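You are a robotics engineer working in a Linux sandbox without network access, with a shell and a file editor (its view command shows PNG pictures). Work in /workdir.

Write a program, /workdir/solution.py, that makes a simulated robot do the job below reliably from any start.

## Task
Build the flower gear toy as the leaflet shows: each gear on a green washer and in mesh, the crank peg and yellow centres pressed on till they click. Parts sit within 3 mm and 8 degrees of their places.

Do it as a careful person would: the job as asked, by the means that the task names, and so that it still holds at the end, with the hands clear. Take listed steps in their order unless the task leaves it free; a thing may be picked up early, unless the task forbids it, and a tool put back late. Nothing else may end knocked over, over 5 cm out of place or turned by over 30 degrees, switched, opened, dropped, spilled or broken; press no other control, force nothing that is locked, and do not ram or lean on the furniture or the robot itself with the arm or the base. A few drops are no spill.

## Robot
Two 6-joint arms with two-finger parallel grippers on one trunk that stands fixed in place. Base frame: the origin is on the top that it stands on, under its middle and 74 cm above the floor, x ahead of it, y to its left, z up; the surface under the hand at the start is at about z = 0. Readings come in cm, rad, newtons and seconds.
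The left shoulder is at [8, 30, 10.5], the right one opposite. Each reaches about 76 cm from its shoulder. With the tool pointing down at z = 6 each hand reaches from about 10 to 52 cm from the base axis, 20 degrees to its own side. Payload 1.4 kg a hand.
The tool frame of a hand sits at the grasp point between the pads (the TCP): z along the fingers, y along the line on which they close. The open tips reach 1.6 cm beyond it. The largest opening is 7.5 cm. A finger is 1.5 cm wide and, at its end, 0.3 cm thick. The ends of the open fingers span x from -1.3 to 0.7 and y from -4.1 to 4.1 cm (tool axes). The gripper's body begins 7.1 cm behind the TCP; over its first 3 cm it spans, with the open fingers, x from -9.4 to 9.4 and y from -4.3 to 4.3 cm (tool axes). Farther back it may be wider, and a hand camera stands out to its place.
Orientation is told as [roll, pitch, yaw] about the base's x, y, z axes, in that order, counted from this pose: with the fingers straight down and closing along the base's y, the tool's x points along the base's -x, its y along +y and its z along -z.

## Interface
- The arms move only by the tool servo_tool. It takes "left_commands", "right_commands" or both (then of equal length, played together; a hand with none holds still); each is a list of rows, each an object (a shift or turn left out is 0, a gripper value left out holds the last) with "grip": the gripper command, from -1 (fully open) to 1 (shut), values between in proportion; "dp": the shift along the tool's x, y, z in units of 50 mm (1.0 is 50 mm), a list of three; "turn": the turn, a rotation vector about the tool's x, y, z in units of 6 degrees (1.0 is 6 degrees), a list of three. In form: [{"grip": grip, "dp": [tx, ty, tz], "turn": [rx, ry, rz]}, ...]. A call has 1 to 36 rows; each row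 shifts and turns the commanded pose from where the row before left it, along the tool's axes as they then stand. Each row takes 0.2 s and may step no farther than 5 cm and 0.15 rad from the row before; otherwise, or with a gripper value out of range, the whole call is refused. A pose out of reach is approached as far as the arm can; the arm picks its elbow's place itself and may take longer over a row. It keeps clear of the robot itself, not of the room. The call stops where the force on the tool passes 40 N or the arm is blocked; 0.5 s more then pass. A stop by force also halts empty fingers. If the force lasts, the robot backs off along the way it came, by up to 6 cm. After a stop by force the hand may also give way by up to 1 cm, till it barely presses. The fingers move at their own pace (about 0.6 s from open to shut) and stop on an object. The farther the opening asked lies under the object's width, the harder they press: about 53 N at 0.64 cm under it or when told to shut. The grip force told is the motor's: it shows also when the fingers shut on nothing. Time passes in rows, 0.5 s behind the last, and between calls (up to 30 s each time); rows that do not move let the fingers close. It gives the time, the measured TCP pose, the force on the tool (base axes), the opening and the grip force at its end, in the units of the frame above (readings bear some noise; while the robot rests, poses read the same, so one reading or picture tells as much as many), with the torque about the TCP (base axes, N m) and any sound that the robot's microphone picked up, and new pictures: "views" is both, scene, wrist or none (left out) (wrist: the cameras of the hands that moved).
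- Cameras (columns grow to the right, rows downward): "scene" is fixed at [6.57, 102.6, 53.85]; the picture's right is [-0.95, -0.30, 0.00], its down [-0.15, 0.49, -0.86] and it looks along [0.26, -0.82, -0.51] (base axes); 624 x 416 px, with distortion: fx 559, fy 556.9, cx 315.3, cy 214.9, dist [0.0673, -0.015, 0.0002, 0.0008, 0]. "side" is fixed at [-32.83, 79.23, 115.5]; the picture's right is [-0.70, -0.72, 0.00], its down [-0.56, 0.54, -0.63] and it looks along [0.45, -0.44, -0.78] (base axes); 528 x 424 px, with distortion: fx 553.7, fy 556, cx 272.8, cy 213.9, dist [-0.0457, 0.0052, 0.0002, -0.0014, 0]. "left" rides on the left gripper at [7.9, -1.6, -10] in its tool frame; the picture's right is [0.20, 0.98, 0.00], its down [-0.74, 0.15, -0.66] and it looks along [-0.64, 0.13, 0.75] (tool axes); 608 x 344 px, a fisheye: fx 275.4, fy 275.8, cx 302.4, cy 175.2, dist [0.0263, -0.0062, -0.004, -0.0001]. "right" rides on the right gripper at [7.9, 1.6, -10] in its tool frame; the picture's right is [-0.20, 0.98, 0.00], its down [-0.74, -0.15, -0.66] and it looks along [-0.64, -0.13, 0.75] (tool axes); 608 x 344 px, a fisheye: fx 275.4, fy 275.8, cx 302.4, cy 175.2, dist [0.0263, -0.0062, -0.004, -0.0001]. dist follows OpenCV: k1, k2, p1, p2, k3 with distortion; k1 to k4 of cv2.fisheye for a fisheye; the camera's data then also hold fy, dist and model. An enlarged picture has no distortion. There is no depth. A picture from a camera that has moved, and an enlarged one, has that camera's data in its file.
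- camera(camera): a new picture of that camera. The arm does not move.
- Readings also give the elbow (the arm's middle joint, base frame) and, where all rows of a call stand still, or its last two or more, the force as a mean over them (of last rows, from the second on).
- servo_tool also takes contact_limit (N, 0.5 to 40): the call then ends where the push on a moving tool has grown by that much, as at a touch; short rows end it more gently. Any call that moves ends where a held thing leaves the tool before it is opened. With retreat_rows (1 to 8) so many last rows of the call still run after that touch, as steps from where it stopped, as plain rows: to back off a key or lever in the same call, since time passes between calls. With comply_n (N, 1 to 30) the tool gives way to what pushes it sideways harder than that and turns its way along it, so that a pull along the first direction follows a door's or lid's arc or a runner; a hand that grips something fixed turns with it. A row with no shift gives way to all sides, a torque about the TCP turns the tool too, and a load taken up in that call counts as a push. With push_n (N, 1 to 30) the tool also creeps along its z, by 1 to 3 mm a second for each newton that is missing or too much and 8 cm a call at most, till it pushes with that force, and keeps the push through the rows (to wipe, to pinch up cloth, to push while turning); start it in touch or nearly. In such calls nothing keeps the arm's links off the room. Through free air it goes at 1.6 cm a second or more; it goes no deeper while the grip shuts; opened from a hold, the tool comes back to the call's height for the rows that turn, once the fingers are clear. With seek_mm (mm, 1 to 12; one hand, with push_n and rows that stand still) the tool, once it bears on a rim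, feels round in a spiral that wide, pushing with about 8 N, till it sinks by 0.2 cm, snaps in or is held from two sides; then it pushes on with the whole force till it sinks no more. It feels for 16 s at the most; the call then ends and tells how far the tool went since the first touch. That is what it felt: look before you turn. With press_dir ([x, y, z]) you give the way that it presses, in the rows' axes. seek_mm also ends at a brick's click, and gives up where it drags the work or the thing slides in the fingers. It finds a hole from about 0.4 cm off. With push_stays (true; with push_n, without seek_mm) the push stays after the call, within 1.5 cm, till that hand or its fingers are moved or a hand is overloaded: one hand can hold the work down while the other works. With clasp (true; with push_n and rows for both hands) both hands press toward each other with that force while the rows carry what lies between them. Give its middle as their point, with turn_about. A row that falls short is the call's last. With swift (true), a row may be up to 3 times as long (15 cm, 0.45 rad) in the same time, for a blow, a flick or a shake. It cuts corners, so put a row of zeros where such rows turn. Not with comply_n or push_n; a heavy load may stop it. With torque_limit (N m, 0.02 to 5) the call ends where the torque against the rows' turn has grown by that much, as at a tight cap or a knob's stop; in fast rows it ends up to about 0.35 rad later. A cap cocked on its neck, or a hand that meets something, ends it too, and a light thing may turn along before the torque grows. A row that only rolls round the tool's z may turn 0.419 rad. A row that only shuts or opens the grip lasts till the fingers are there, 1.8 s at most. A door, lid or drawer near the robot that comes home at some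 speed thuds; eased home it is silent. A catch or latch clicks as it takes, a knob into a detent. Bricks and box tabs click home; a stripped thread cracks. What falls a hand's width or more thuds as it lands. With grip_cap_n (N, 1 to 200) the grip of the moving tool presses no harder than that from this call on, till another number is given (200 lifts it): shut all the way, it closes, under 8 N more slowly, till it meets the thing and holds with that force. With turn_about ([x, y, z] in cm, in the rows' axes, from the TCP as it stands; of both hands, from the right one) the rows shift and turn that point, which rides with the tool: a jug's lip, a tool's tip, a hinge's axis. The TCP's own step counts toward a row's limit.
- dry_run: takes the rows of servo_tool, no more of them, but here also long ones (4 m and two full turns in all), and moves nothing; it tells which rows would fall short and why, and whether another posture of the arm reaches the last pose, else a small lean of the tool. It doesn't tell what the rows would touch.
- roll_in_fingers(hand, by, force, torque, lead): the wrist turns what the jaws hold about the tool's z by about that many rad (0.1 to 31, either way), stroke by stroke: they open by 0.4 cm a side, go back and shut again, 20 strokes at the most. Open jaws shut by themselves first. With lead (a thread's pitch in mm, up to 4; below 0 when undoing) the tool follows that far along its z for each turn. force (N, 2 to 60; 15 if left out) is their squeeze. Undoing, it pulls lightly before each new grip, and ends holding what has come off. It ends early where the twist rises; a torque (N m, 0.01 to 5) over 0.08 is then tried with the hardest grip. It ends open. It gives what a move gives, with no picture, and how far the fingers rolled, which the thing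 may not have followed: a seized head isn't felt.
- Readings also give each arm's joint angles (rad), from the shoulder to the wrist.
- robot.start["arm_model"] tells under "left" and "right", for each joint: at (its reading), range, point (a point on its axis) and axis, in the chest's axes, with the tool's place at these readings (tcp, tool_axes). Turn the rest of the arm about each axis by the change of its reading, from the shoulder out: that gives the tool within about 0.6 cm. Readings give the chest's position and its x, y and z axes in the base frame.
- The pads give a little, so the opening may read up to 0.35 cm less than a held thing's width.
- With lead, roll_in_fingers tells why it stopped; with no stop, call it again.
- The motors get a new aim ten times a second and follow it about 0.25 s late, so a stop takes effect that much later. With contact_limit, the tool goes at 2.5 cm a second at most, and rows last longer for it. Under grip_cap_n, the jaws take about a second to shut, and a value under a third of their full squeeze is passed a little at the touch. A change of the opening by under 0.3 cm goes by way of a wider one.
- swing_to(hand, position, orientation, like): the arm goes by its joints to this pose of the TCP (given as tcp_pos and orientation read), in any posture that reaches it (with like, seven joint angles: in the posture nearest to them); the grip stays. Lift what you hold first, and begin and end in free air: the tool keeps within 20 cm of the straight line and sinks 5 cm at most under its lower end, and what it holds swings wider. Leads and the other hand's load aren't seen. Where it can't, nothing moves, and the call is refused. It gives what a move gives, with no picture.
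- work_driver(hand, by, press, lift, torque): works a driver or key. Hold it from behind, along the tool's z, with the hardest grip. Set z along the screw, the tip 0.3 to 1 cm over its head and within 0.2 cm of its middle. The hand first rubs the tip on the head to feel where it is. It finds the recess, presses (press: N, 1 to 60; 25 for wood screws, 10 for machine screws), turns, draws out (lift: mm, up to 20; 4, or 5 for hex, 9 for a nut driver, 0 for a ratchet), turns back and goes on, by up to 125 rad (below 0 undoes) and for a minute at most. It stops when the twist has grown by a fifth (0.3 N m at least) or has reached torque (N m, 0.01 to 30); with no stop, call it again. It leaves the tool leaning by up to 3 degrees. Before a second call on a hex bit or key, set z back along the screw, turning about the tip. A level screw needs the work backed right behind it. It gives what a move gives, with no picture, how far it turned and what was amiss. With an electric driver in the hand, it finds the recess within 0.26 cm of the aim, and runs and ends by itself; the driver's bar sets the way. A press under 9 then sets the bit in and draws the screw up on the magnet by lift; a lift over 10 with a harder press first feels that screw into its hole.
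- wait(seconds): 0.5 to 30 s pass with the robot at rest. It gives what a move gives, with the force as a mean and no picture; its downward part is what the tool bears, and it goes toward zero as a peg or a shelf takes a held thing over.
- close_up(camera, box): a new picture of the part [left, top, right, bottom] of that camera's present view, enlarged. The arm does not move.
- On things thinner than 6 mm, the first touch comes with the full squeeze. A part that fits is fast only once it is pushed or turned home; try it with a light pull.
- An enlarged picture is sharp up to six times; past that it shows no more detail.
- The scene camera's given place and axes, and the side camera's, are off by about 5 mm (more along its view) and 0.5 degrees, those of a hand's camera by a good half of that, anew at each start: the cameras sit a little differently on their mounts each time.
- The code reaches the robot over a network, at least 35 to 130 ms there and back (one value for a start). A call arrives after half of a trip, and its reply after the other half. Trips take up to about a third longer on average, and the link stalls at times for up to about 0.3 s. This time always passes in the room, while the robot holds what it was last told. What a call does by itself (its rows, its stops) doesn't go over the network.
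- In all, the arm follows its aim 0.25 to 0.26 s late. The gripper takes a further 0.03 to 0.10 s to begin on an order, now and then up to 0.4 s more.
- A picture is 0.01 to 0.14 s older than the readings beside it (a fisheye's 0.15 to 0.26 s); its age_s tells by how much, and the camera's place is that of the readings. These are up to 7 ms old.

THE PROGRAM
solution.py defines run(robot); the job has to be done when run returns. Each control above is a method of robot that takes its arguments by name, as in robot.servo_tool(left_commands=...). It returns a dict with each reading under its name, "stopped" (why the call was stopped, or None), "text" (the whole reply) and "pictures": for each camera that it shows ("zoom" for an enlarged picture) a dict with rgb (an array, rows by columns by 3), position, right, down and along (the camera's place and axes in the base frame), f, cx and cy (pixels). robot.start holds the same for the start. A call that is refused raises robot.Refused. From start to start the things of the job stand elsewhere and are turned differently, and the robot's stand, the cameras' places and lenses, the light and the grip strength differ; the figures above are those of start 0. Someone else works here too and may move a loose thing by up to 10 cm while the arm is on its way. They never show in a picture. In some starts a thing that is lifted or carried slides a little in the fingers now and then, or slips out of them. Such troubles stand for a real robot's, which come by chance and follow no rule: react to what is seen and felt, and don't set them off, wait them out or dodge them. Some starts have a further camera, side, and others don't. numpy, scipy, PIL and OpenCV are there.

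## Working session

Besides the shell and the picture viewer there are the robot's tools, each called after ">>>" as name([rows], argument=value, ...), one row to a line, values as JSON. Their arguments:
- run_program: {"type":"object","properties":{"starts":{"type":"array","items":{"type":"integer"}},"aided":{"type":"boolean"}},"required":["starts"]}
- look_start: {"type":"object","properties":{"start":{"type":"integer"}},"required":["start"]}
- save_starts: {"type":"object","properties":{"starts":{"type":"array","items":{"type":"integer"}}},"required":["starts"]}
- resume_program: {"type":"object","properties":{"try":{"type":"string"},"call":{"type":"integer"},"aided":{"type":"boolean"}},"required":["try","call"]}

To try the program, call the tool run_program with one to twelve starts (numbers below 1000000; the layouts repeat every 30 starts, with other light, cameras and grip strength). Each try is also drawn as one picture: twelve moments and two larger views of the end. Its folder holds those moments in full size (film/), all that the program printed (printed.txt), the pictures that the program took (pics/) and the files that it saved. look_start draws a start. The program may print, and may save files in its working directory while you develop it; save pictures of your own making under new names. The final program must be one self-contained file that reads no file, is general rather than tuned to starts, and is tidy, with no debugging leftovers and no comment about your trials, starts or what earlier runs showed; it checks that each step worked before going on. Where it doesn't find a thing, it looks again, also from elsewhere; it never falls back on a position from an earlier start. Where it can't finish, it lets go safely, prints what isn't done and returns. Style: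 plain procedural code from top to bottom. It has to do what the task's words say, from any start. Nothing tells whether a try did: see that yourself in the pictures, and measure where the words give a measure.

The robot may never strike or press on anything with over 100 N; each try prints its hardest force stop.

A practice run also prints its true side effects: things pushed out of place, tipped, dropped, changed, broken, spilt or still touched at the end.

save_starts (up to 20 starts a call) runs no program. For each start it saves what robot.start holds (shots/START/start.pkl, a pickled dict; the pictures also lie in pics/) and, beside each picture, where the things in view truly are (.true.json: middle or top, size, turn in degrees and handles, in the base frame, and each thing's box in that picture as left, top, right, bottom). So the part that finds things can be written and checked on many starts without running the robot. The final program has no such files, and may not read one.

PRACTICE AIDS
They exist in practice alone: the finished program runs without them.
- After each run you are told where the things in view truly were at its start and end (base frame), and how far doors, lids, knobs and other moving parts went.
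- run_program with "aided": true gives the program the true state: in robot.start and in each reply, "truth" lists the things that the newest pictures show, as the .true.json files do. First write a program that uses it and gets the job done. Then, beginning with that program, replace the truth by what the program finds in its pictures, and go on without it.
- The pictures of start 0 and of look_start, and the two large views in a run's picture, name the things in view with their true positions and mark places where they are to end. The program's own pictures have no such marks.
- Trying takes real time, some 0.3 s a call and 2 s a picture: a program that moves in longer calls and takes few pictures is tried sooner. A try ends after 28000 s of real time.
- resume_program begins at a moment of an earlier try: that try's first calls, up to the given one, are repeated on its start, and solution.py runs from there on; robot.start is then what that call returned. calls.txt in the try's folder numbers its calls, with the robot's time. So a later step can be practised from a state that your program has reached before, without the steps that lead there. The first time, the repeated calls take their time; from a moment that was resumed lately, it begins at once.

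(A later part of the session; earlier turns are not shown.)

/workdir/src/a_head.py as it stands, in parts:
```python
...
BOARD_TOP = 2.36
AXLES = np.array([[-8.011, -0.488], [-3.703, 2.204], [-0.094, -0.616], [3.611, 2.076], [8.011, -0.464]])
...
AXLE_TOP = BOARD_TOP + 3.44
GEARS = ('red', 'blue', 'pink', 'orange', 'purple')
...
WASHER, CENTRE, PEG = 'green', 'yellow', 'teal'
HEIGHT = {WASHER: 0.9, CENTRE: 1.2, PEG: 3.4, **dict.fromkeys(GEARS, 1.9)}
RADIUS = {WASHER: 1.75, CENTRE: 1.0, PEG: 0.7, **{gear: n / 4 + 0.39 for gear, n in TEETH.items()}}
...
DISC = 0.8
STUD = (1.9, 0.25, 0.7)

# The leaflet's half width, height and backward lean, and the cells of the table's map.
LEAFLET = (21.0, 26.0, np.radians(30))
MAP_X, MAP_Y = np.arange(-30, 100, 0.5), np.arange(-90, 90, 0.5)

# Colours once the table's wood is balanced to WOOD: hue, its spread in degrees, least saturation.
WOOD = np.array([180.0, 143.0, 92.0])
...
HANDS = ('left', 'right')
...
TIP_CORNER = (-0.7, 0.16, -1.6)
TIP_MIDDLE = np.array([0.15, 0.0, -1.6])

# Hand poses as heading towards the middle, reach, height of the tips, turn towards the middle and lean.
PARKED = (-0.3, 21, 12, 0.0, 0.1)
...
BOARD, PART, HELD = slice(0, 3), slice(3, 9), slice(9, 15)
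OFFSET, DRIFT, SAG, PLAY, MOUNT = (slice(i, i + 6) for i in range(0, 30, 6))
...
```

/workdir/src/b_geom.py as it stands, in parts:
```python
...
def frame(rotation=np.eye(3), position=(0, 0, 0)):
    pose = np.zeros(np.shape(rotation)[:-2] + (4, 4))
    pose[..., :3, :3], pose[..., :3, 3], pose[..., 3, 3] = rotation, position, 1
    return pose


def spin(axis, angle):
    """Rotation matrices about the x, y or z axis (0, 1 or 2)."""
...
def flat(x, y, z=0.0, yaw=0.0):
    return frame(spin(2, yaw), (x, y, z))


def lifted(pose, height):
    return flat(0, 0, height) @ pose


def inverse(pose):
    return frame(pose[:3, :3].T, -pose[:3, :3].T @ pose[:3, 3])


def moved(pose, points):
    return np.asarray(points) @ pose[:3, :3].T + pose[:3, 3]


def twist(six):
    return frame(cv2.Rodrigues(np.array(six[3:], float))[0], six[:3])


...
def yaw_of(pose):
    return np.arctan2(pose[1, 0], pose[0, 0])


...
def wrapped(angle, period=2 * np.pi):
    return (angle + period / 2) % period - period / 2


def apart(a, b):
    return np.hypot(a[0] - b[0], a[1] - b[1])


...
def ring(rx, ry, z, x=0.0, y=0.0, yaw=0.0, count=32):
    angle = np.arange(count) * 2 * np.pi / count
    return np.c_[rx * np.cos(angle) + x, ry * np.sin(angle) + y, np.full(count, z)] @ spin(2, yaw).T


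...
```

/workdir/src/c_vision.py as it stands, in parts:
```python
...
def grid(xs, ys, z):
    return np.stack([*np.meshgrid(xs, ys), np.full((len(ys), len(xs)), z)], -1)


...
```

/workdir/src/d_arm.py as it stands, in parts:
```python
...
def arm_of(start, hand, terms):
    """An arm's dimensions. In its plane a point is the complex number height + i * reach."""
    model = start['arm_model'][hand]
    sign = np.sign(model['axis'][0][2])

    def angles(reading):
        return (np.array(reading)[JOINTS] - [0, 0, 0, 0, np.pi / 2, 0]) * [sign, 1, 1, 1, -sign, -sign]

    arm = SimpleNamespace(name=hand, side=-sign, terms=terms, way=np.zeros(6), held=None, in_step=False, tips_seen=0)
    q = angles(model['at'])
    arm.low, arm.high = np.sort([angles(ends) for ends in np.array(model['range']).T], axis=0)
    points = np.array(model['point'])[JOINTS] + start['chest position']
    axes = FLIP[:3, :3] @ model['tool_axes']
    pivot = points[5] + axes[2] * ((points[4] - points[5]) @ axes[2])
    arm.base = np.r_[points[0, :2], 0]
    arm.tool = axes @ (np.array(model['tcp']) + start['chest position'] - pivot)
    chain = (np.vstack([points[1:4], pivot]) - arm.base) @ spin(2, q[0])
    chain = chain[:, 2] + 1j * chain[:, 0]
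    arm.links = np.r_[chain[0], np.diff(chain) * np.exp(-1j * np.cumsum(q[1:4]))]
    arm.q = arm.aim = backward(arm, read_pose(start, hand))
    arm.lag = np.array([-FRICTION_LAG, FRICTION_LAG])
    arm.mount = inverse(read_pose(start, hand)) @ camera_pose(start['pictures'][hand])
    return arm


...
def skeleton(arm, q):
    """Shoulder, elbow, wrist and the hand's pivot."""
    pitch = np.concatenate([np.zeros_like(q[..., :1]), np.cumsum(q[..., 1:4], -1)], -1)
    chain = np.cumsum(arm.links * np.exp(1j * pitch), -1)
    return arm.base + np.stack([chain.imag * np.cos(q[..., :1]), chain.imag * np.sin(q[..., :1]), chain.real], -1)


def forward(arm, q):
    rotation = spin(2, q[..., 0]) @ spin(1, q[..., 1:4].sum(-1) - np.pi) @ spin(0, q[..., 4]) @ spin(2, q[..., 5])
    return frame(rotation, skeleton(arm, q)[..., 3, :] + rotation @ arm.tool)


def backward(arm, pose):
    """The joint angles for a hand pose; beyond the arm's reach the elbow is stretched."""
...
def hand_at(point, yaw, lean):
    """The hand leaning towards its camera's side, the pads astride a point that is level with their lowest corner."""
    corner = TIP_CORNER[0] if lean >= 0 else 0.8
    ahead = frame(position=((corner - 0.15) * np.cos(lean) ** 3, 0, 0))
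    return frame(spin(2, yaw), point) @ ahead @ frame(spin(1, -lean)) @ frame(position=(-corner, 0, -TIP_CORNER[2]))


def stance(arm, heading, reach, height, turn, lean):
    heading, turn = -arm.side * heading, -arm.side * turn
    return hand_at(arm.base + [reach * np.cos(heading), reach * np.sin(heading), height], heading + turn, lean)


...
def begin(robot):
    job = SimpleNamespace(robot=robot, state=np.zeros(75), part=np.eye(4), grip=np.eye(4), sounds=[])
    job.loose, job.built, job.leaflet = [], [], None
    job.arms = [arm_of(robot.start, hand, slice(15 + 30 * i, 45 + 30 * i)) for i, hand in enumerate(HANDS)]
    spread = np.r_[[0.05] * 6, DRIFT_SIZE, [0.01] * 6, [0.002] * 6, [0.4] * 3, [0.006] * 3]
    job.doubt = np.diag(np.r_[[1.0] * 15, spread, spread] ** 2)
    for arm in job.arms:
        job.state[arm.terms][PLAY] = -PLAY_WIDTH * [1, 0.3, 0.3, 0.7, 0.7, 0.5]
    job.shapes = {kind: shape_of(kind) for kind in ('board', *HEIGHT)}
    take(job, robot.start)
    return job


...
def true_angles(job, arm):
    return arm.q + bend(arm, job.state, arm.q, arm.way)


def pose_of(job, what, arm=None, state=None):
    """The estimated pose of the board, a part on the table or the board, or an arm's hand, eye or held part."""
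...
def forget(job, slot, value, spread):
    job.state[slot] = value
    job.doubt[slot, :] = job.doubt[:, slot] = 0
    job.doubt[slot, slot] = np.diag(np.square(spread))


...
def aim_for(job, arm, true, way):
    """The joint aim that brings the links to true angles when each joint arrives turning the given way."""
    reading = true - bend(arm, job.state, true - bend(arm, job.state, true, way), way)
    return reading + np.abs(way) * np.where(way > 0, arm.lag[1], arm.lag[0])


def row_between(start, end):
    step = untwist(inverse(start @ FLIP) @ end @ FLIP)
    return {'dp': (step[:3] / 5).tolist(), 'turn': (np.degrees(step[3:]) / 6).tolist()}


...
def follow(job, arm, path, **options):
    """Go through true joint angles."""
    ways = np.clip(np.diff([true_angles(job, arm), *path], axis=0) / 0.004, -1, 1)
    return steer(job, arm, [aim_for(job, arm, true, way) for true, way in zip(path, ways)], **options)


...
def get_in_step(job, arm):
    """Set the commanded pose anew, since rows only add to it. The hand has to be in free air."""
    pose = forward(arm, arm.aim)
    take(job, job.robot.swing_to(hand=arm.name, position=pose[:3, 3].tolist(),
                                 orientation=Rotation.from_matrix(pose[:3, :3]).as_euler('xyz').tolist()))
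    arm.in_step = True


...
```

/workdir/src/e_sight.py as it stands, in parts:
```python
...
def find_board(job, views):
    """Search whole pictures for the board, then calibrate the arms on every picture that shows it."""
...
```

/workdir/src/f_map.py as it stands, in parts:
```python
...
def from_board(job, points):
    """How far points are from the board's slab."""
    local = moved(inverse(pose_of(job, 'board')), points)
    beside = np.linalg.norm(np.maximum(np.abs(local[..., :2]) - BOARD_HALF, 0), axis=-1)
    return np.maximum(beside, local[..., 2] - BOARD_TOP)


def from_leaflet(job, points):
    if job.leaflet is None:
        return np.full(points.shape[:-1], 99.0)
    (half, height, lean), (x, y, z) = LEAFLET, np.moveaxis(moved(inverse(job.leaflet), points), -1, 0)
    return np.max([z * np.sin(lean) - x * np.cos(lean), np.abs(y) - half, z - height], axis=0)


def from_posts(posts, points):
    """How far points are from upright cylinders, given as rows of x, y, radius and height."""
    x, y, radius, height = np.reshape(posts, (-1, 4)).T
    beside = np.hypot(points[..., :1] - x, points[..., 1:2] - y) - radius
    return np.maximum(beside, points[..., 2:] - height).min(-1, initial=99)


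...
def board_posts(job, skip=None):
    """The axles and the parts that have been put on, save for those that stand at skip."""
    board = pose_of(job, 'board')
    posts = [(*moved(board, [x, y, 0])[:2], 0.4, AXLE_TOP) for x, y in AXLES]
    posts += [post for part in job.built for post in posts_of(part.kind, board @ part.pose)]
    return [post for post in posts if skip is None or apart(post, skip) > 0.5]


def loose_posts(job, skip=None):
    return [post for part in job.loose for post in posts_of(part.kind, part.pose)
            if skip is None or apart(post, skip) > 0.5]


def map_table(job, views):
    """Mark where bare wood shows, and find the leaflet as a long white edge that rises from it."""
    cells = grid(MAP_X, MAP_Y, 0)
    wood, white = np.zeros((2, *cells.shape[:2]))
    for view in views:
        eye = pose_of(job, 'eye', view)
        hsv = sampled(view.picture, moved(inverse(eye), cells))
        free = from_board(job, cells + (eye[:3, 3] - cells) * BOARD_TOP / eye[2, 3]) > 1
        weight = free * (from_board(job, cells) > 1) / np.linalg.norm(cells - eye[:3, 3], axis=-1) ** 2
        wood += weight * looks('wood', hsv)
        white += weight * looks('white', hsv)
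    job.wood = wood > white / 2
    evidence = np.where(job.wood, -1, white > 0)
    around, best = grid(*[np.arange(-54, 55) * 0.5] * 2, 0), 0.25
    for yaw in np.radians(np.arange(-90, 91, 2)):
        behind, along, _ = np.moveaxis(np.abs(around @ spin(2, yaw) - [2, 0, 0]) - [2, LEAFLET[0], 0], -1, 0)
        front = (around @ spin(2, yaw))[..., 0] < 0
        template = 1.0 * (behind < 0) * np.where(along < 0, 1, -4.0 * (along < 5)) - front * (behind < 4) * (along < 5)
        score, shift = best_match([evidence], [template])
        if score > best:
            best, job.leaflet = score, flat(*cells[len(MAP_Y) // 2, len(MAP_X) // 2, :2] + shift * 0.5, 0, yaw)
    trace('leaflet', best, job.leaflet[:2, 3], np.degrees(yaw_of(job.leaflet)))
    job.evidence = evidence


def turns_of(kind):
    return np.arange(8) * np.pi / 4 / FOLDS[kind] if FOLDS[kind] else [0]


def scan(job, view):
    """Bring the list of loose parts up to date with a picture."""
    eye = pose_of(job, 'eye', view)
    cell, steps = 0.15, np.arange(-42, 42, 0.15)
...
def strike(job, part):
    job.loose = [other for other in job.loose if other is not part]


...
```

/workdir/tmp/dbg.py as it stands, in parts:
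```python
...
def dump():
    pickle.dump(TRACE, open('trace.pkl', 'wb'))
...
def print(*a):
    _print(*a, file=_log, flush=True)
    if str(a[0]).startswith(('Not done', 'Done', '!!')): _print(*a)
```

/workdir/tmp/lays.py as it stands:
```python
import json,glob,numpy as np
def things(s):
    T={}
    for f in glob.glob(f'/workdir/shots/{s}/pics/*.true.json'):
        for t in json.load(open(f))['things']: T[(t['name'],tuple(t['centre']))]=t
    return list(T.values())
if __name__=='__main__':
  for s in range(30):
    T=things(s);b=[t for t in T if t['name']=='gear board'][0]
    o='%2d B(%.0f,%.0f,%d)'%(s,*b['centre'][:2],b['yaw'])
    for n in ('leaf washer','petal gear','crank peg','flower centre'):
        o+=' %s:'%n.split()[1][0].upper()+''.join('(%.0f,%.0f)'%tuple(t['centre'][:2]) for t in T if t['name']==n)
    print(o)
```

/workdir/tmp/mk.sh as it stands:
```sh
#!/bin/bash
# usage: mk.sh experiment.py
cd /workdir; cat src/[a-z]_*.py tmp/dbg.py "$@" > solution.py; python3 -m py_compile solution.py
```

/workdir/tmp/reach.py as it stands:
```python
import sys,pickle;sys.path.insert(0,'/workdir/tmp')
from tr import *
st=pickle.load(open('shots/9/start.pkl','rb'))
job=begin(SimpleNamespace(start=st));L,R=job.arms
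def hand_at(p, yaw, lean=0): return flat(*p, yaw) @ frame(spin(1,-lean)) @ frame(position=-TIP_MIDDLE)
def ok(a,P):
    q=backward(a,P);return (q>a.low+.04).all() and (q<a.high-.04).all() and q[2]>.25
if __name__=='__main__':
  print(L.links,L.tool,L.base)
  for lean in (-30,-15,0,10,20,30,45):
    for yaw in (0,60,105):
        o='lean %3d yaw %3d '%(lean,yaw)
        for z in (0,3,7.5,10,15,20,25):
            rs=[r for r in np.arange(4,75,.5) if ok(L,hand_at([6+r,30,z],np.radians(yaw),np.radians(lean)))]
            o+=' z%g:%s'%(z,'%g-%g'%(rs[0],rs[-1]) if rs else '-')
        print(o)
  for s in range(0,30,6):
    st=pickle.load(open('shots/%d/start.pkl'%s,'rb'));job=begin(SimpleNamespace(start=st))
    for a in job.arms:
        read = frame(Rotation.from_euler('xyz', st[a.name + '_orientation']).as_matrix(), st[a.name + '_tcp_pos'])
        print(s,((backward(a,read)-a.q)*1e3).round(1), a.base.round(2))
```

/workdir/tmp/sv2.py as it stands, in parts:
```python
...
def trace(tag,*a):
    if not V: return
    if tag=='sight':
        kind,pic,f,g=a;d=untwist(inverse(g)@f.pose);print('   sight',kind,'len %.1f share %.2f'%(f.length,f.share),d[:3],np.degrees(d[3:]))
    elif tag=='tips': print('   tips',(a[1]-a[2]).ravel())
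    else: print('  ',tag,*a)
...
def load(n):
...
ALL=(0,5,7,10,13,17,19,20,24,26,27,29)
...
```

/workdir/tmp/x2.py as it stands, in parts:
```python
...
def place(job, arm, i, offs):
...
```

View /workdir/tmp/a.png

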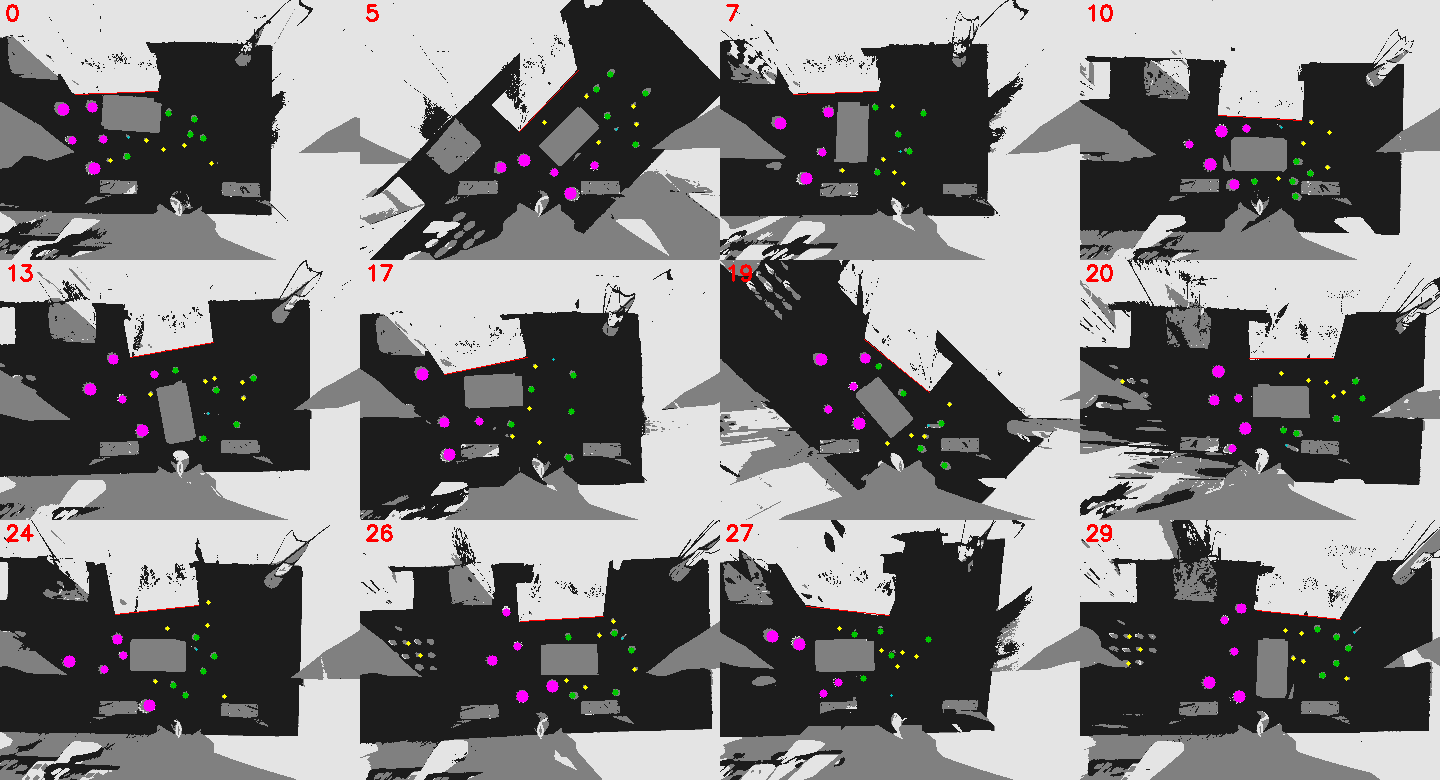

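```bash
cd /workdir/tmp; python3 t.py 7 29 -v | grep -v sight | grep -E "blob|leaflet" | awk '{$1="";print}' | tr '\n' ';'
```

```text
 0.8532137 [53.5 32.5] 2.0; green [46.02 12.34] 0.77 31; green [59.27 65.27] 0.33 50; yellow [46.67 3.47] 0.89 36; red [38.2 59.79] 0.7 40; pink [43.68 35.34] 0.67 26; orange [61.71 66.04] 0.3 52; green [ 43.24 -11.78] 0.65 29; yellow [46.45 3.75] 0.68 41; green [ 43.36 -12.18] 0.6 52; green [24.35 -5.23] 0.71 40; green [32.6 0.72] 0.74 38; green [46.32 12.86] 0.39 40; green [59.37 64.11] 0.35 62; yellow [20.54 8.29] 0.9 31; teal [24.5 -1.59] 0.69 36; red [38.26 59.57] 0.62 48; blue [24.17 38.9 ] 0.65 30; green [46.21 12.47] 0.53 33; yellow [14.75 28.78] 0.87 31; red [38.36 58.29] 0.58 51; blue [23.43 38.83] 0.44 34; pink [43.77 35.33] 0.62 36; purple [10.83 47.08] 0.58 42; green [24.39 -5.44] 0.71 37; green [13.96 11.12] 0.81 29; green [46.12 12.21] 0.71 37; yellow [ 8.16 -1.66] 0.87 37; yellow [13.69 2.86] 0.87 32; yellow [46.91 3.35] 0.86 41; yellow [20.47 8.21] 0.88 29; teal [24.31 -1.55] 0.65 34; green [ 43.54 -12.29] 0.33 37; green [24.6 -4.79] 0.67 32; green [32.69 1. ] 0.6 39; green [45.8 12.27] 0.46 52; yellow [46.82 4.15] 0.65 47; yellow [20.84 9.04] 0.59 42; teal [24.76 2.4 ] 0.46 36; green [ 43.9 -11.81] 0.43 31; green [ 42.96 -11.56] 0.64 34; green [24.38 -4.69] 0.69 29; green [14.23 11.51] 0.56 41; yellow [ 8.57 -0.37] 0.69 34; yellow [13.96 3.98] 0.73 35; yellow [46.47 4.15] 0.75 43; yellow [20.58 9.16] 0.77 39; teal [24.44 2.64] 0.42 32; 0.89666104 [ 52.5 -19.5] -6.000000000000001; green [59.4 27.44] 0.21 34; green [47.83 68.22] 0.29 49; blue [49.25 17.89] 0.73 29; blue [41.06 59.15] 0.33 40; blue [34.15 65.65] 0.32 43; pink [54.33 10.45] 0.57 35; green [ 35.85 -44.25] 0.82 28; green [ 41.25 -38.26] 0.81 26; green [ 45.17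 -28.87] 0.8 25; yellow [ 42.88 -21.26] 0.8 25; yellow [ 44.06 -13.18] 0.75 28; teal [ 44.28 -48.77] 0.71 32; pink [54.77 7.7 ] 0.35 48; green [60.49 25.67] 0.35 48; yellow [ 30.57 -16.56] 0.78 50; yellow [ 44.41 -13.04] 0.84 52; yellow [35.35 59.59] 0.7 46; yellow [41.51 65.04] 0.66 53; yellow [28.25 65.28] 0.53 49; blue [49.92 17.41] 0.73 41; blue [41.6 59.09] 0.29 49; blue [34.67 65.2 ] 0.31 49; orange [33.77 13.7 ] 0.69 32; green [60.62 25.66] 0.36 42; yellow [35.22 58.85] 0.77 50; red [18.61 25.31] 0.78 28; blue [49.96 17.5 ] 0.82 34; green [60.74 25.29] 0.36 47; blue [50.03 17.13] 0.78 39; pink [55.31 9.37] 0.59 44; orange [34.11 13.04] 0.9 30; orange [62.53 25.62] 0.28 50; orange [62.16 32.7 ] 0.26 51; purple [11.54 10.3 ] 0.79 29; green [ 36.04 -44.15] 0.79 36; green [ 28.02 -38.12] 0.83 30; green [ 41.47 -38.22] 0.76 36; green [ 45.48 -28.77] 0.76 37; yellow [ 21.2 -43.99] 0.39 32; yellow [ 29.29 -21.7 ] 0.89 27; yellow [ 43.28 -21.12] 0.85 35; yellow [ 30.7 -16.91] 0.83 29; teal [ 45.26 -48.71] 0.63 42; blue [49.5 16.42] 0.66 57; pink [54.82 10.09] 0.4 56; orange [33.99 13.25] 0.91 48; green [ 36.08 -43.86] 0.76 37; green [ 41.57 -37.89] 0.66 35; green [ 28.74 -37.6 ] 0.51 32; green [ 22.33 -31.08] 0.81 29; green [ 45.57 -28.48] 0.8 33; yellow [ 20.68 -43.4 ] 0.86 36; yellow [ 29.4 -21.73] 0.71 25; yellow [ 43.28 -20.87] 0.92 30; green [ 45.46 -28.52] 0.77 36; yellow [ 29.4 -21.62] 0.86 27; yellow [ 43.28 -20.96] 0.9 34; yellow [ 30.77 -16.82] 0.85 28; yellow [ 44.56 -12.81] 0.85 36; purple [11.57 10.58] 0.68 41;
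```

```bash
cd /workdir; sed -i 's/^def hand_at.*$//' tmp/reach.py; python3 tmp/orc.py 2>&1 | head -20; python3 - <<'E'
import sys;sys.path.insert(0,'tmp')
from reach import *
print(L.low.round(2),L.high.round(2),R.low.round(2),R.high.round(2),L.tool,L.links,L.base,R.base,L.side,R.side, L.mount.round(2))
E
```

```text
584 0.4075342465753425 0.4748427672955975 0.32706766917293234
[  8.6   8.9   5.    8.    5.7   4.    4.    7.    6.8   5.6   5.2  13.1
   1.1 -20.5] 115.71049498502603
missed [0.  0.  0.  0.1 0.2 0.3 0.3 0.4 0.4 0.4 0.5 0.6 0.7 0.7 0.8 1.4 1.5 1.6
 2.  2.2 3.6 3.6] false [-2.4 -2.3 -1.1 -0.9 -0.8 -0.8 -0.8 -0.8 -0.5 -0.5 -0.5 -0.4 -0.4 -0.4
 -0.4 -0.4 -0.3 -0.3 -0.2 -0.1 -0. ]
Counter({('body', 'base'): 108, ('wrist', 'mast'): 44, ('cam', 'base'): 37, ('body', 'mast'): 19, ('cam', 'mast'): 13, ('tips', 'mast'): 10, ('cam', 'upper'): 7})
[ 9. 19.  4.] [-0.95  0.11  2.3   1.25 -0.19  0.32] 2.0 row 2 (row 2: the arm would meet the robot's body; short by 1.9 cm and 0.0 rad; no
[ 3. 15.  3.] [-2.39 -0.28  2.54  1.03  0.3  -1.1 ] 1.6 row 1, 2 (row 1: the arm would meet the robot's body; short by 10.1 cm and 1.222 r
[11. 16.  4.] [-1.73 -0.34  2.49  1.08  0.19 -1.11] 1.5 row 2 (row 2: the arm would meet the robot's body; short by 1.4 cm and 0.0 rad; no
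[ 9. -6. 10.] [-1.47  0.32  1.55  1.13  0.12  0.69] 1.4 row 2 (row 2: the arm would meet the robot's body; short by 0.6 cm and 0.0 rad; no
[10. 42.  5.] [ 1.62  0.12  2.21  1.3  -0.17  0.32] 3.6 row 2 (row 2: the arm would meet the robot's body; short by 1.6 cm and 0.0 rad; no
[ 11. -15.   2.] [-1.68  0.82  1.21  1.15  0.36 -1.45] 3.6 row 1, 2 (row 1: the arm would meet the robot's body; short by 2.3 cm and 0.175 ra
[ 8. 44.  3.] [ 2.02  0.11  2.36  1.15 -0.36  0.6 ] 2.2 row 2 (row 2: the arm would meet the robot's body; short by 1.5 cm and 0.0 rad; no
[-3.02 -1.54  0.03 -1.54 -1.54 -2.06] [2.58 2.06 3.05 1.54 1.54 2.06] [-2.58 -1.54  0.03 -1.54 -1.54 -2.06] [3.02 2.06 3.05 1.54 1.54 2.06] [-4.39924348e+00 -2.10930395e-05 -1.66323868e+01] [10.49      +2.00009839e+00j 26.40074993+1.24876223e-03j
 24.49879599-5.99936719e+00j  7.39806228+3.06832054e-03j] [ 6. 30.  0.] [  6. -30.   0.] 1.0 -1.0 [[-0.2   0.74  0.64 -7.71]
 [ 0.98  0.15  0.13 -1.57]
 [-0.    0.66 -0.75 10.08]
 [ 0.    0.    0.    1.  ]]
```

```bash
cd /workdir; python3 - <<'E'
s=open('src/f_map.py').read()
s=s.replace("""    trace('leaflet', best, job.leaflet[:2, 3], np.degrees(yaw_of(job.leaflet)))
    job.evidence = evidence
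""","""    trace('leaflet', best, job.leaflet[:2, 3], np.degrees(yaw_of(job.leaflet)))
    walls = cv2.morphologyEx(((evidence > 0) & (from_leaflet(job, cells) > 5)).astype(np.uint8), cv2.MORPH_OPEN,
                             np.ones((17, 17)))
    job.walls = cv2.distanceTransform(1 - walls, cv2.DIST_L2, 3) * 0.5
    job.evidence = evidence


def on_map(layer, points):
    rows = np.clip(np.searchsorted(MAP_Y, points[..., 1]), 0, len(MAP_Y) - 1)
    return layer[rows, np.clip(np.searchsorted(MAP_X, points[..., 0]), 0, len(MAP_X) - 1)]
""")
s=s.replace('''def from_posts(''','''def from_rod(start, end, points):
    along = end - start
    share = np.clip(((points - start) * along).sum(-1) / (along ** 2).sum(-1), 0, 1)
    return np.linalg.norm(points - start - share[..., None] * along, axis=-1)


def from_posts(''')
open('src/f_map.py','w').write(s)
s=open('src/a_head.py').read()
s=s.replace("# Hand poses as","""FINGER_BACK = ([-1.6, -0.6, 1.5, 3.3, 4.5], [0.8, 1.3, 3.0, 6.0, 9.4])
MAST = (np.array([1.0, 0.0, 0.0]), np.array([-19.0, 0.0, 40.0]))
LEANS = np.radians([0, 10, 20, 32, 45, -15])

# Hand poses as""").replace("-1.6])\n\nFINGER_BACK","-1.6])\nFINGER_BACK")
s=s.replace("STUD = (1.9, 0.25, 0.7)","""STUD = (1.9, 0.25, 0.7)
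STUD_TURN = np.pi / 12

# For each part: its width between the pads, the opening that goes round it, and how high it is gripped.
WIDTH = {WASHER: 3.3, CENTRE: 2.0, PEG: 1.4, **dict.fromkeys(GEARS, 2.0)}
OPENING = {WASHER: 5.0, CENTRE: 3.6, PEG: 3.2, **dict.fromkeys(GEARS, 3.0)}
GRIP_LEVEL = {WASHER: 0.0, CENTRE: 0.0, PEG: 1.9, **dict.fromkeys(GEARS, DISC)}""")
open('src/a_head.py','w').write(s)
s=open('src/d_arm.py').read()
s=s.replace("job.loose, job.built, job.leaflet = [], [], None","job.loose, job.built, job.leaflet, job.walls = [], [], None, np.full((len(MAP_Y), len(MAP_X)), 99.0)")
s=s.replace("way=np.zeros(6), held=None, in_step=False, tips_seen=0)","way=np.zeros(6), held=None, in_step=False,\n                          tips_seen=0, refused=[])")
open('src/d_arm.py','w').write(s)
E
cat > src/g_plan.py <<'E'
# ---------------------------------------------------------------- planning

def hand_balls(arm, opening):
    """Balls (x, y, z, radius) in the hand's frame that stand for its fingers, body and camera."""
    balls = [(4.4, 0, 14, 2.9), (4.4, 0, 19, 2.9), (*arm.mount[:3, 3] + [0, 0, 1], 2.2)]
    balls += [(x, y, z, 0.5) for x in (-0.2, 4.4, 8.9) for y in (-3.8, 0, 3.8) for z in (5.5, 10.5)]
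    for z, radius in zip(np.linspace(-1.6, 4.5, 8), np.linspace(0.15, 0.75, 8)):
        back = np.interp(z, *FINGER_BACK)
        balls += [(x, side * (opening / 2 + radius), z + radius, radius) for side in (1, -1)
                  for x in np.linspace(TIP_CORNER[0] + radius, back - radius, 3 + int(back / 2))]
    return np.array(balls)


def room(job, arm, q, balls, posts):
    """For rows of joint angles: the hand's clearance from the things on the table, and from the robot."""
    poses, joints = forward(arm, q), skeleton(arm, q)[:, :, None]
    motor = joints[:, 3] + (spin(2, q[:, 0]) @ spin(1, q[:, 1:4].sum(1) - np.pi) @ [7, 0, 1])[:, None]
    points = np.hstack([balls[:, :3] @ poses[:, :3, :3].transpose(0, 2, 1) + poses[:, None, :3, 3], motor])
    radii = np.r_[balls[:, 3], 3.5]
    things = np.min([from_board(job, points), from_posts(posts, points), from_leaflet(job, points) - 1,
                     on_map(job.walls, points) - 2], axis=0)
    other = other_arm(job, arm)
    rest = stance(other, *PARKED)
    chain = [other.base, *skeleton(other, backward(other, rest))]
    robot = np.min([from_rod(arm.base, joints[:, 0], points) - 7.5, from_rod(joints[:, 0], joints[:, 1], points) - 3.5,
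                    from_rod(*MAST, points) - 5.5, from_rod(chain[-1], rest[:3, 3], points) - 10,
                    *(from_rod(a, b, points) - 7 for a, b in zip(chain, chain[1:]))], axis=0)
    return (things - radii).min(1), (robot - radii).min(1)


def other_arm(job, arm):
    return job.arms[arm.name == HANDS[0]]


def within_reach(job, arm, q, margin=0.07):
    reading = q - job.state[arm.terms][OFFSET]
    return (np.minimum(reading - arm.low, arm.high - reading).min(-1) > margin) & (reading[..., 2] > 0.35)


def strain(job, arm, poses, balls, posts):
    """The cost of hand poses: infinite out of reach or in collision, and rising as room runs short."""
    q = backward(arm, poses)
    cost, reached = np.full(len(q), np.inf), within_reach(job, arm, q)
    if reached.any():
        things, robot = room(job, arm, q[reached], balls, posts)
        tight = 3 * np.maximum(1 - things, 0) ** 2 + 0.1 * np.maximum(3 - robot, 0) ** 2
        cost[reached] = np.where((things > 0.08) & (robot > -1), tight, np.inf)
    for refused in arm.refused:
        cost += 4 * (np.abs(q - refused).max(1) < 0.14)
    return cost


def heading_of(arm, point):
    return np.arctan2(point[1] - arm.base[1], point[0] - arm.base[0])


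def best_yaw(job, arm, kind, point, lean, rise, yaws=None):
    """The cheapest hand yaw, and its cost, for holding a part at a point and some way above it."""
    heading = heading_of(arm, point)
    yaws = heading + np.radians(np.arange(-110, 111, 10)) if yaws is None else np.array(yaws)
    posts = board_posts(job, point) + loose_posts(job, point)
    poses = hand_at(np.add(point, [0, 0, GRIP_LEVEL[kind]]), yaws, lean)
    cost = 0.3 * wrapped(yaws - heading) ** 2
    for height, opening in ((0, WIDTH[kind]), (0, OPENING[kind]), (rise, OPENING[kind])):
        cost += strain(job, arm, lifted(poses, height + 0.4 * (point[2] > 0)), hand_balls(arm, opening), posts) / 2
    return cost.min(), yaws[cost.argmin()]


def grip_yaws(part):
    """The hand yaws at which the pads meet a washer's petal squarely, or pass the red gear's stud."""
    if part.kind == WASHER:
        return yaw_of(part.pose) + np.pi / 2 + np.arange(10) * np.pi / 5
    if getattr(part, 'stud_seen', None) is part.picture:
        return yaw_of(part.pose) + STUD_TURN + np.radians([0, -8, 8, 150, 165, 180, 195, 210])
    return None


def free_spots(job, kind):
    """Points of bare table with room for a part and the fingers, those handiest for both arms first."""
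    spots = grid(np.arange(0, 55, 3.0), np.arange(-45, 46, 3.0), 0).reshape(-1, 3)
    spare = np.min([from_board(job, spots), from_posts(loose_posts(job), spots), from_leaflet(job, spots) - 5], axis=0)
    bare = on_map(job.wood, spots[:, None] + ring(RADIUS[kind] + 1, RADIUS[kind] + 1, 0, count=12)).all(1)
    reaches = np.array([np.linalg.norm(spots - arm.base, axis=1) for arm in job.arms])
    cost = reaches.max(0) + 2 * np.maximum(28 - reaches.min(0), 0) + 2 * np.maximum(25 - spots[:, 0], 0) - 2 * np.minimum(spare, 7)
    order = np.argsort(cost)
    return spots[order][(bare & (spare > RADIUS[kind] + 2.2))[order]]


def plan_for(job, part, place):
    """The cheapest way to bring a part to its place: straight there, or to a spot from where that is possible."""
    kind, ways = part.kind, [(arm, lean) for arm in job.arms for lean in LEANS]
    lift, target = HEIGHT[kind] - GRIP_LEVEL[kind] + 1.4, seat_of(job, place)[:3, 3]
    picks = [best_yaw(job, arm, kind, part.pose[:3, 3], lean, lift, grip_yaws(part)) for arm, lean in ways]
    pick = np.array([cost + 2 * abs(lean) + 0.4 * (part.picture is not arm.picture)
                     for (cost, _), (arm, lean) in zip(picks, ways)])
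    finish = np.array([best_yaw(job, arm, kind, target, lean, AXLE_TOP + 1 - target[2])[0] + 12 * lean ** 2
                       if -0.3 < lean < 0.4 else np.inf for arm, lean in ways])
    costs, spot = pick + finish, None
    for candidate in free_spots(job, kind)[:24] if costs.min() > finish.min() + pick.min() + 2 else []:
        there = np.array([best_yaw(job, arm, kind, candidate, lean, lift)[0] for arm, lean in ways])
        relayed = pick + there + (there + finish).min() + 2
        if relayed.min() < costs.min() and apart(candidate, part.pose[:2, 3]) > 4:
            costs, spot = relayed, candidate
    best = costs.argmin()
    return SimpleNamespace(cost=costs[best], arm=ways[best][0], lean=ways[best][1], yaw=picks[best][1], spot=spot)


def travel_height(job):
    return max(post[3] for post in board_posts(job)) + 1.5


def balls_with_load(job, arm):
    balls = hand_balls(arm, max(arm.opening, 2))
    if arm.held is None:
        return balls
    rim = np.vstack([ring(r, r, 0.3, count=12) for r in np.arange(RADIUS[arm.held] - 0.3, 0, -1.2)])
    return np.vstack([balls, np.c_[moved(job.grip @ twist(job.state[HELD]), rim), np.full(len(rim), 0.3)]])


def raised(job, arm, q, balls, posts, height, farthest):
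    """Joint angles like q with the hand brought up to a height, drawn in or leaning back where it has to."""
    pose = forward(arm, q)
    tips = moved(pose, TIP_MIDDLE)
    outward = flat(*tips, heading_of(arm, tips))
    reach = apart(tips, arm.base)
    pulls, leans = (part.ravel() for part in np.meshgrid([0, 2, 5, 9, 14, -3, -7, -12], [0, 0.15, 0.3, 0.5]))
    shifts = np.outer(pulls + max(reach - farthest, 0), [-1, 0, 0])
    poses = outward @ frame(spin(1, -leans), shifts) @ inverse(outward) @ pose
    lowest = (poses[:, 2, :3] @ balls[:, :3].T - balls[:, 3]).min(1) + poses[:, 2, 3]
    poses[:, 2, 3] += np.maximum(height - lowest, 0)
    return backward(arm, poses[np.argmin(strain(job, arm, poses, balls, posts) + np.abs(pulls) / 8 + 2 * leans)])


def allowed(job, arm, path):
    """Whether the robot would follow true joint angles without falling short."""
    aims = [aim_for(job, arm, path[k], np.zeros(6)) for k in np.unique(np.linspace(0, len(path) - 1, 24).astype(int))]
    poses = forward(arm, np.array([arm.aim, *aims]))
    rows = [row_between(a, b) for a, b in zip(poses, poses[1:])]
    text = job.robot.dry_run(**{arm.name + '_commands': rows})['text']
    if not text.startswith('every row is in reach'): trace('dry run:', text[:200])
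    return text.startswith('every row is in reach')


def go(job, arm, pose, skip=None, **options):
    """Travel to a pose by a route that keeps clear of everything, save for the thing at skip."""
    if not arm.in_step:
        get_in_step(job, arm)
    balls, posts = balls_with_load(job, arm), board_posts(job) + loose_posts(job, skip)
    start, goal = true_angles(job, arm), backward(arm, pose)
    routes = [[start, goal]] if np.linalg.norm(pose[:3, 3] - forward(arm, start)[:3, 3]) < 12 else []
    for above, farthest in ((0, 99), (2.5, 99), (0, 40), (2.5, 30)):
        routes.append([start, *(raised(job, arm, q, balls, posts, travel_height(job) + above, farthest)
                                for q in (start, goal)), goal])
    for route in routes:
        path = np.vstack([np.linspace(a, b, 2 + int(np.abs(b - a).max() / 0.03))[1:] for a, b in zip(route, route[1:])])
        things = room(job, arm, np.vstack([start, path]), balls, posts)[0]
        if things.min() > min(things[0], things[-1], 1.1) - 0.15 and allowed(job, arm, path):
            trace('go', len(routes), [r is route for r in routes].index(True), things[[0, -1]], things.min())
            corners = [b for a, b in zip(route, route[1:]) if np.abs(b - a).max() > 0.005 or b is goal]
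            if follow(job, arm, corners, **{'rest': 1, **options}) and np.abs(arm.aim - arm.q).max() < 0.045:
                return True
            arm.aim, arm.in_step = arm.q, False
            break
    trace('!! go failed', arm.name, pose[:3, 3], things[[0, -1]], things.min())
    arm.refused.append(goal)
    return False


def look_at(job, arm, point, yaw, lean, opening):
    """Look at a point from back along the hand's axis, as near to a given yaw and lean as there is room for."""
    choices = [(turn, tilt, back) for turn in (0, -0.3, 0.3, -0.7, 0.7, -1.2, 1.2, -2, 2)
               for tilt in (lean, 0, 0.2, 0.4, 0.6, 0.8) for back in (0, 3, 8, 16)]
    poses = np.array([hand_at(point, yaw + turn, tilt) @ flat(0, 0, (travel_height(job) - point[2]) / np.cos(tilt) + back)
                      for turn, tilt, back in choices])
    wish = np.abs(np.subtract(choices, [0, lean, 0])) @ [1, 2, 0.2]
    for _ in range(3):
        cost = wish + strain(job, arm, poses, hand_balls(arm, opening), board_posts(job) + loose_posts(job))
        if cost.min() < np.inf and go(job, arm, poses[cost.argmin()], opening=opening, look=True):
            return True
    return False


E
cat > src/h_job.py <<'E'
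def seat_of(job, place):
    return pose_of(job, 'board') @ place.pose
E
cat > tmp/t.py <<'E'
from sv2 import *
def places():
    P=[SimpleNamespace(kind=WASHER,pose=flat(*xy,BOARD_TOP)) for xy in AXLES]
    P+=[SimpleNamespace(kind=GEARS[i],pose=flat(*AXLES[i],3.26)) for i in (4,2,0,3,1)]
    return P
for n in [int(a) for a in sys.argv[1:] if a!='-v'] or ALL:
    job,views,T=load(n);find_board(job,views);map_table(job,views)
    for v in views: scan(job,v)
    for a in job.arms: a.picture=None
    B=pose_of(job,'board');o='';t0=time.time()
    d=wrapped(min(job.arms,key=lambda a:apart(a.base,moved(B,[*AXLES[0],0]))).base[:2]-moved(B,[*AXLES[0],0])[:2],1e9);ang=np.arctan2(d[1],d[0])-yaw_of(B)
    P=places()+[SimpleNamespace(kind=PEG,pose=flat(*AXLES[0],0,ang)@flat(1.9,0,4.06))]+[SimpleNamespace(kind=CENTRE,pose=flat(*xy,5.16)) for xy in AXLES]
    for k in (WASHER,CENTRE):
        idx=[i for i,p in enumerate(P) if p.kind==k];srt=sorted([P[i] for i in idx],key=lambda p:-(B@p.pose)[1,3])
        for i,p in zip(idx,srt): P[i]=p
    for pl in P:
        c=sorted([p for p in job.loose if p.kind==pl.kind],key=lambda p:apart(p.pose[:2,3],B[:2,3]))[:5-sum(b.kind==pl.kind for b in job.built)]
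        if c:
            part=max(c,key=lambda p:p.pose[1,3]);pn=plan_for(job,part,pl);o+=' %s%s%d:%.1f'%(pl.kind[0],pn.arm.name[0].upper(),round(np.degrees(pn.lean)),pn.cost)
            if pn.spot is not None:
                o+='>(%d,%d)'%tuple(pn.spot[:2]);part.pose=flat(*pn.spot);pn=plan_for(job,part,pl);o+='%s%d:%.1f'%(pn.arm.name[0].upper(),round(np.degrees(pn.lean)),pn.cost)+('>>' if pn.spot is not None else '')
            strike(job,part)
        job.built.append(pl)
    print(n,o,'%.0fs'%(time.time()-t0))
E
cd tmp; python3 t.py
```

```text
0  gL0:1.8 gL0:1.5 gL0:1.5 gR0:3.5>(36,0)L0:1.5 gL10:2.1 pL0:0.6 pL0:0.5 rL10:1.1 oL0:1.5 bL0:1.5 tL0:0.4 yL0:0.9 yL0:0.4 yL0:0.4 yL0:0.4 yL0:1.4 12s
5  gR10:2.1 gR0:1.5 gR32:4.7>(18,0)R0:1.6 gR0:1.5 gR20:3.5 pR0:0.8 pL0:2.8>(12,3)R0:0.4 rR0:0.4 oR0:1.5 bR0:3.9 tR0:0.4 yR0:0.8 yR0:0.7 yR0:0.4 yR0:0.4 yR0:0.4 16s
7  gL0:1.5 gL0:1.6 gL0:1.5 gL0:1.5 gR0:3.5>(33,0)L0:1.5 pL0:0.5 pL0:0.4 rL0:0.4 bL0:1.5 tL0:0.4 yL0:inf yL0:0.4 yL0:1.2 yL0:0.4 yL0:1.5 12s
10  gR0:2.2 gR0:2.4 gL0:3.1 gR0:1.9 gL0:inf pL0:0.5 pL0:0.5 rL0:2.0 oL0:1.5 bL0:1.5 tR0:1.4 yL0:0.7 yR0:0.4 yR0:0.6 yR-15:3.4 yR0:0.4 6s
13  gL0:2.1 gR0:1.7 gR0:1.5 gR0:3.8 gR0:1.5 pL0:1.0 pL0:0.4 rL0:0.4 oL0:1.5 bL0:1.5 tL0:1.1 yL0:0.5 yR0:0.4 yR0:0.4 yR0:0.4 yR0:0.4 5s
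17  gL0:1.6 gL0:1.6 gL0:2.0 gL0:2.6 gR0:3.5>(27,-3)L0:1.5 pL0:0.6 pL0:0.4 rL0:0.7 oL0:2.5 tR20:3.1>(27,-3)L0:0.4 yL0:0.6 yL0:0.4 yL10:1.1 yL0:1.6 18s
19  gL0:1.9 gL0:1.5 gL0:2.2 gR0:1.8 gL45:5.2>(45,24)L0:1.5 pL0:0.6 pL0:0.8 rL0:0.5 oL0:1.5 bL0:1.5 tL0:1.0 yL0:0.7 yL0:0.4 yL0:0.6 yR0:0.6 10s
20  gL0:1.6 gR0:2.7 gR0:1.7 gR0:1.6 gR0:1.5 pR0:0.4 pL10:1.1 rL0:0.5 oR10:1.8 bL10:2.1 tR0:0.5 yR0:0.5 yR0:0.4 yR0:0.4 yR0:0.4 yR0:0.4 4s
24  gL0:1.5 gL0:1.5 gR10:2.1 gL0:1.9 gR0:1.5 pL0:0.9 pL0:0.4 rL0:0.4 oL0:1.5 bL0:1.5 tL10:1.1 yL0:0.5 yL0:0.6 yR10:1.1 yR32:3.6>(27,-9)L0:0.4 yL45:5.2>(27,-9)L0:0.4 14s
26  gR0:1.5 gR0:2.1 gR0:1.5 gR-15:4.6 gR0:1.5 pR0:0.4 pL0:2.4>(27,6)R0:0.4 rR0:0.4 oL10:4.4>(27,6)R0:1.5 bL20:2.9 tR0:0.4 yR0:0.6 yR0:2.0 yR0:0.4 yR0:0.4 yR0:0.4 15s
27  gL0:1.5 gL0:1.6 gL0:1.5 gL0:1.5 gR0:3.5>(24,-6)L0:1.5 pL0:0.4 rL10:1.1 oL-15:3.9 bL0:2.8 tL0:0.4 yL0:0.5 yL0:0.4 yL0:0.4 yL0:0.4 yL0:0.6 9s
29  gR0:1.7 gR0:1.9 gR0:1.5 gR0:1.5 gR0:1.6 pL0:0.4 pL20:2.6 rL0:2.4 oL0:1.6 bL10:1.7 tR0:0.4 yR0:0.4 yR0:0.5 yR0:0.5 yR0:0.4 yR0:0.6 4s
```

```bash
cd /workdir; python3 - <<'E'
import sys;sys.path.insert(0,'tmp')
from lays import *
P=[]
for s in range(30):
    for t in things(s):
        c=np.array(t['centre'][:2])
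        if t['name']!='gear board' and (np.hypot(c[0]-6,abs(c[1])-30)<14 or np.hypot(*c)<16): P.append([round(c[0],1),round(c[1],1)])
print(len(P),P)
open('tmp/x5.py','w').write('SPOTS=%r\n'%[[float(a),float(b)] for a,b in P]+'''
def run(robot):
    job = begin(robot); out = []; rng = np.random.default_rng(int(abs(robot.start['left_tcp_pos'][0] * 1e4 + robot.start['right_tcp_pos'][1] * 1e3)))
    forget(job, BOARD, [300, 0, 0], [1, 1, 1])
    for arm in job.arms:
        get_in_step(job, arm); follow(job, arm, [backward(arm, stance(arm, *PARKED))], pace=4, opening=4)
    while len(out) < 450:
        arm = job.arms[rng.integers(2)]; p = np.r_[SPOTS[rng.integers(len(SPOTS))], 0]
        lean = np.radians(rng.choice([0, 0, -10, -20, -28, 10, 20, 32, 45])); yaw = heading_of(arm, p) + rng.uniform(-2, 2)
        P = hand_at(p, yaw, lean); q = backward(arm, P)
        if not within_reach(job, arm, q): continue
        r = room(job, arm, q[None], hand_balls(arm, 4), [])[1][0]
        if not -4 < r < 4: continue
        V = hand_at([26, arm.base[1] * .3 + p[1] * .6 if abs(p[1] - arm.base[1]) > 15 else p[1], 7], yaw, lean)
        Z = [forward(arm, arm.aim), V, P]
        try: t = robot.dry_run(**{arm.name + '_commands': [row_between(a, b) for a, b in zip(Z, Z[1:])]})['text']
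        except robot.Refused as e: t = 'refused ' + str(e)
        out.append((arm.name, p, lean, yaw, q, r, t.split('\\n')[0]))
    pickle.dump(out, open('oracle.pkl', 'wb'))
''')
E
tmp/mk.sh tmp/x5.py
```

```text
73 [[np.float64(15.5), np.float64(35.1)], [np.float64(15.4), np.float64(25.4)], [np.float64(18.8), np.float64(32.7)], [np.float64(10.2), np.float64(10.6)], [np.float64(16.5), np.float64(-25.2)], [np.float64(19.6), np.float64(28.1)], [np.float64(16.9), np.float64(-27.2)], [np.float64(13.4), np.float64(-7.1)], [np.float64(3.2), np.float64(-15.3)], [np.float64(14.0), np.float64(18.8)], [np.float64(15.8), np.float64(28.9)], [np.float64(9.4), np.float64(-1.0)], [np.float64(14.8), np.float64(3.4)], [np.float64(4.9), np.float64(11.7)], [np.float64(15.8), np.float64(-28.9)], [np.float64(7.0), np.float64(11.1)], [np.float64(13.8), np.float64(22.7)], [np.float64(15.7), np.float64(-2.3)], [np.float64(13.7), np.float64(-24.9)], [np.float64(16.4), np.float64(25.0)], [np.float64(8.8), np.float64(2.9)], [np.float64(1.7), np.float64(-17.6)], [np.float64(7.0), np.float64(13.0)], [np.float64(16.7), np.float64(-33.4)], [np.float64(10.4), np.float64(-9.0)], [np.float64(13.8), np.float64(-25.4)], [np.float64(12.0), np.float64(4.6)], [np.float64(12.6), np.float64(7.3)], [np.float64(12.9), np.float64(-18.1)], [np.float64(18.9), np.float64(-32.0)], [np.float64(17.1), np.float64(-28.3)], [np.float64(10.3), np.float64(-11.5)], [np.float64(12.4), np.float64(1.3)], [np.float64(4.6), np.float64(11.4)], [np.float64(15.4), np.float64(-34.0)], [np.float64(7.7), np.float64(-7.2)], [np.float64(15.1), np.float64(-4.2)], [np.float64(14.5), np.float64(4.6)], [np.float64(18.7), np.float64(35.0)], [np.float64(13.2), np.float64(21.5)], [np.float64(5.5), np.float64(11.4)], [np.float64(12.3), np.float64(-1.2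)], [np.float64(9.0), np.float64(3.1)], [np.float64(2.5), np.float64(-13.0)], [np.float64(9.5), np.float64(0.4)], [np.float64(16.7), np.float64(22.6)], [np.float64(15.2), np.float64(-2.4)], [np.float64(13.4), np.float64(41.0)], [np.float64(17.5), np.float64(29.0)], [np.float64(-3.9), np.float64(-21.8)], [np.float64(4.4), np.float64(-10.2)], [np.float64(11.1), np.float64(-5.6)], [np.float64(7.3), np.float64(6.4)], [np.float64(12.8), np.float64(-18.1)], [np.float64(4.3), np.float64(14.1)], [np.float64(13.8), np.float64(-0.6)], [np.float64(15.7), np.float64(-27.9)], [np.float64(17.4), np.float64(25.3)], [np.float64(9.0), np.float64(-2.9)], [np.float64(11.4), np.float64(-18.2)], [np.float64(13.1), np.float64(-2.9)], [np.float64(12.7), np.float64(-21.8)], [np.float64(11.6), np.float64(18.6)], [np.float64(14.6), np.float64(-4.0)], [np.float64(17.6), np.float64(-25.0)], [np.float64(13.2), np.float64(-38.2)], [np.float64(13.0), np.float64(8.5)], [np.float64(16.6), np.float64(-22.9)], [np.float64(19.4), np.float64(30.5)], [np.float64(14.0), np.float64(38.4)], [np.float64(15.7), np.float64(-0.3)], [np.float64(18.7), np.float64(25.2)], [np.float64(11.7), np.float64(10.6)]]
```

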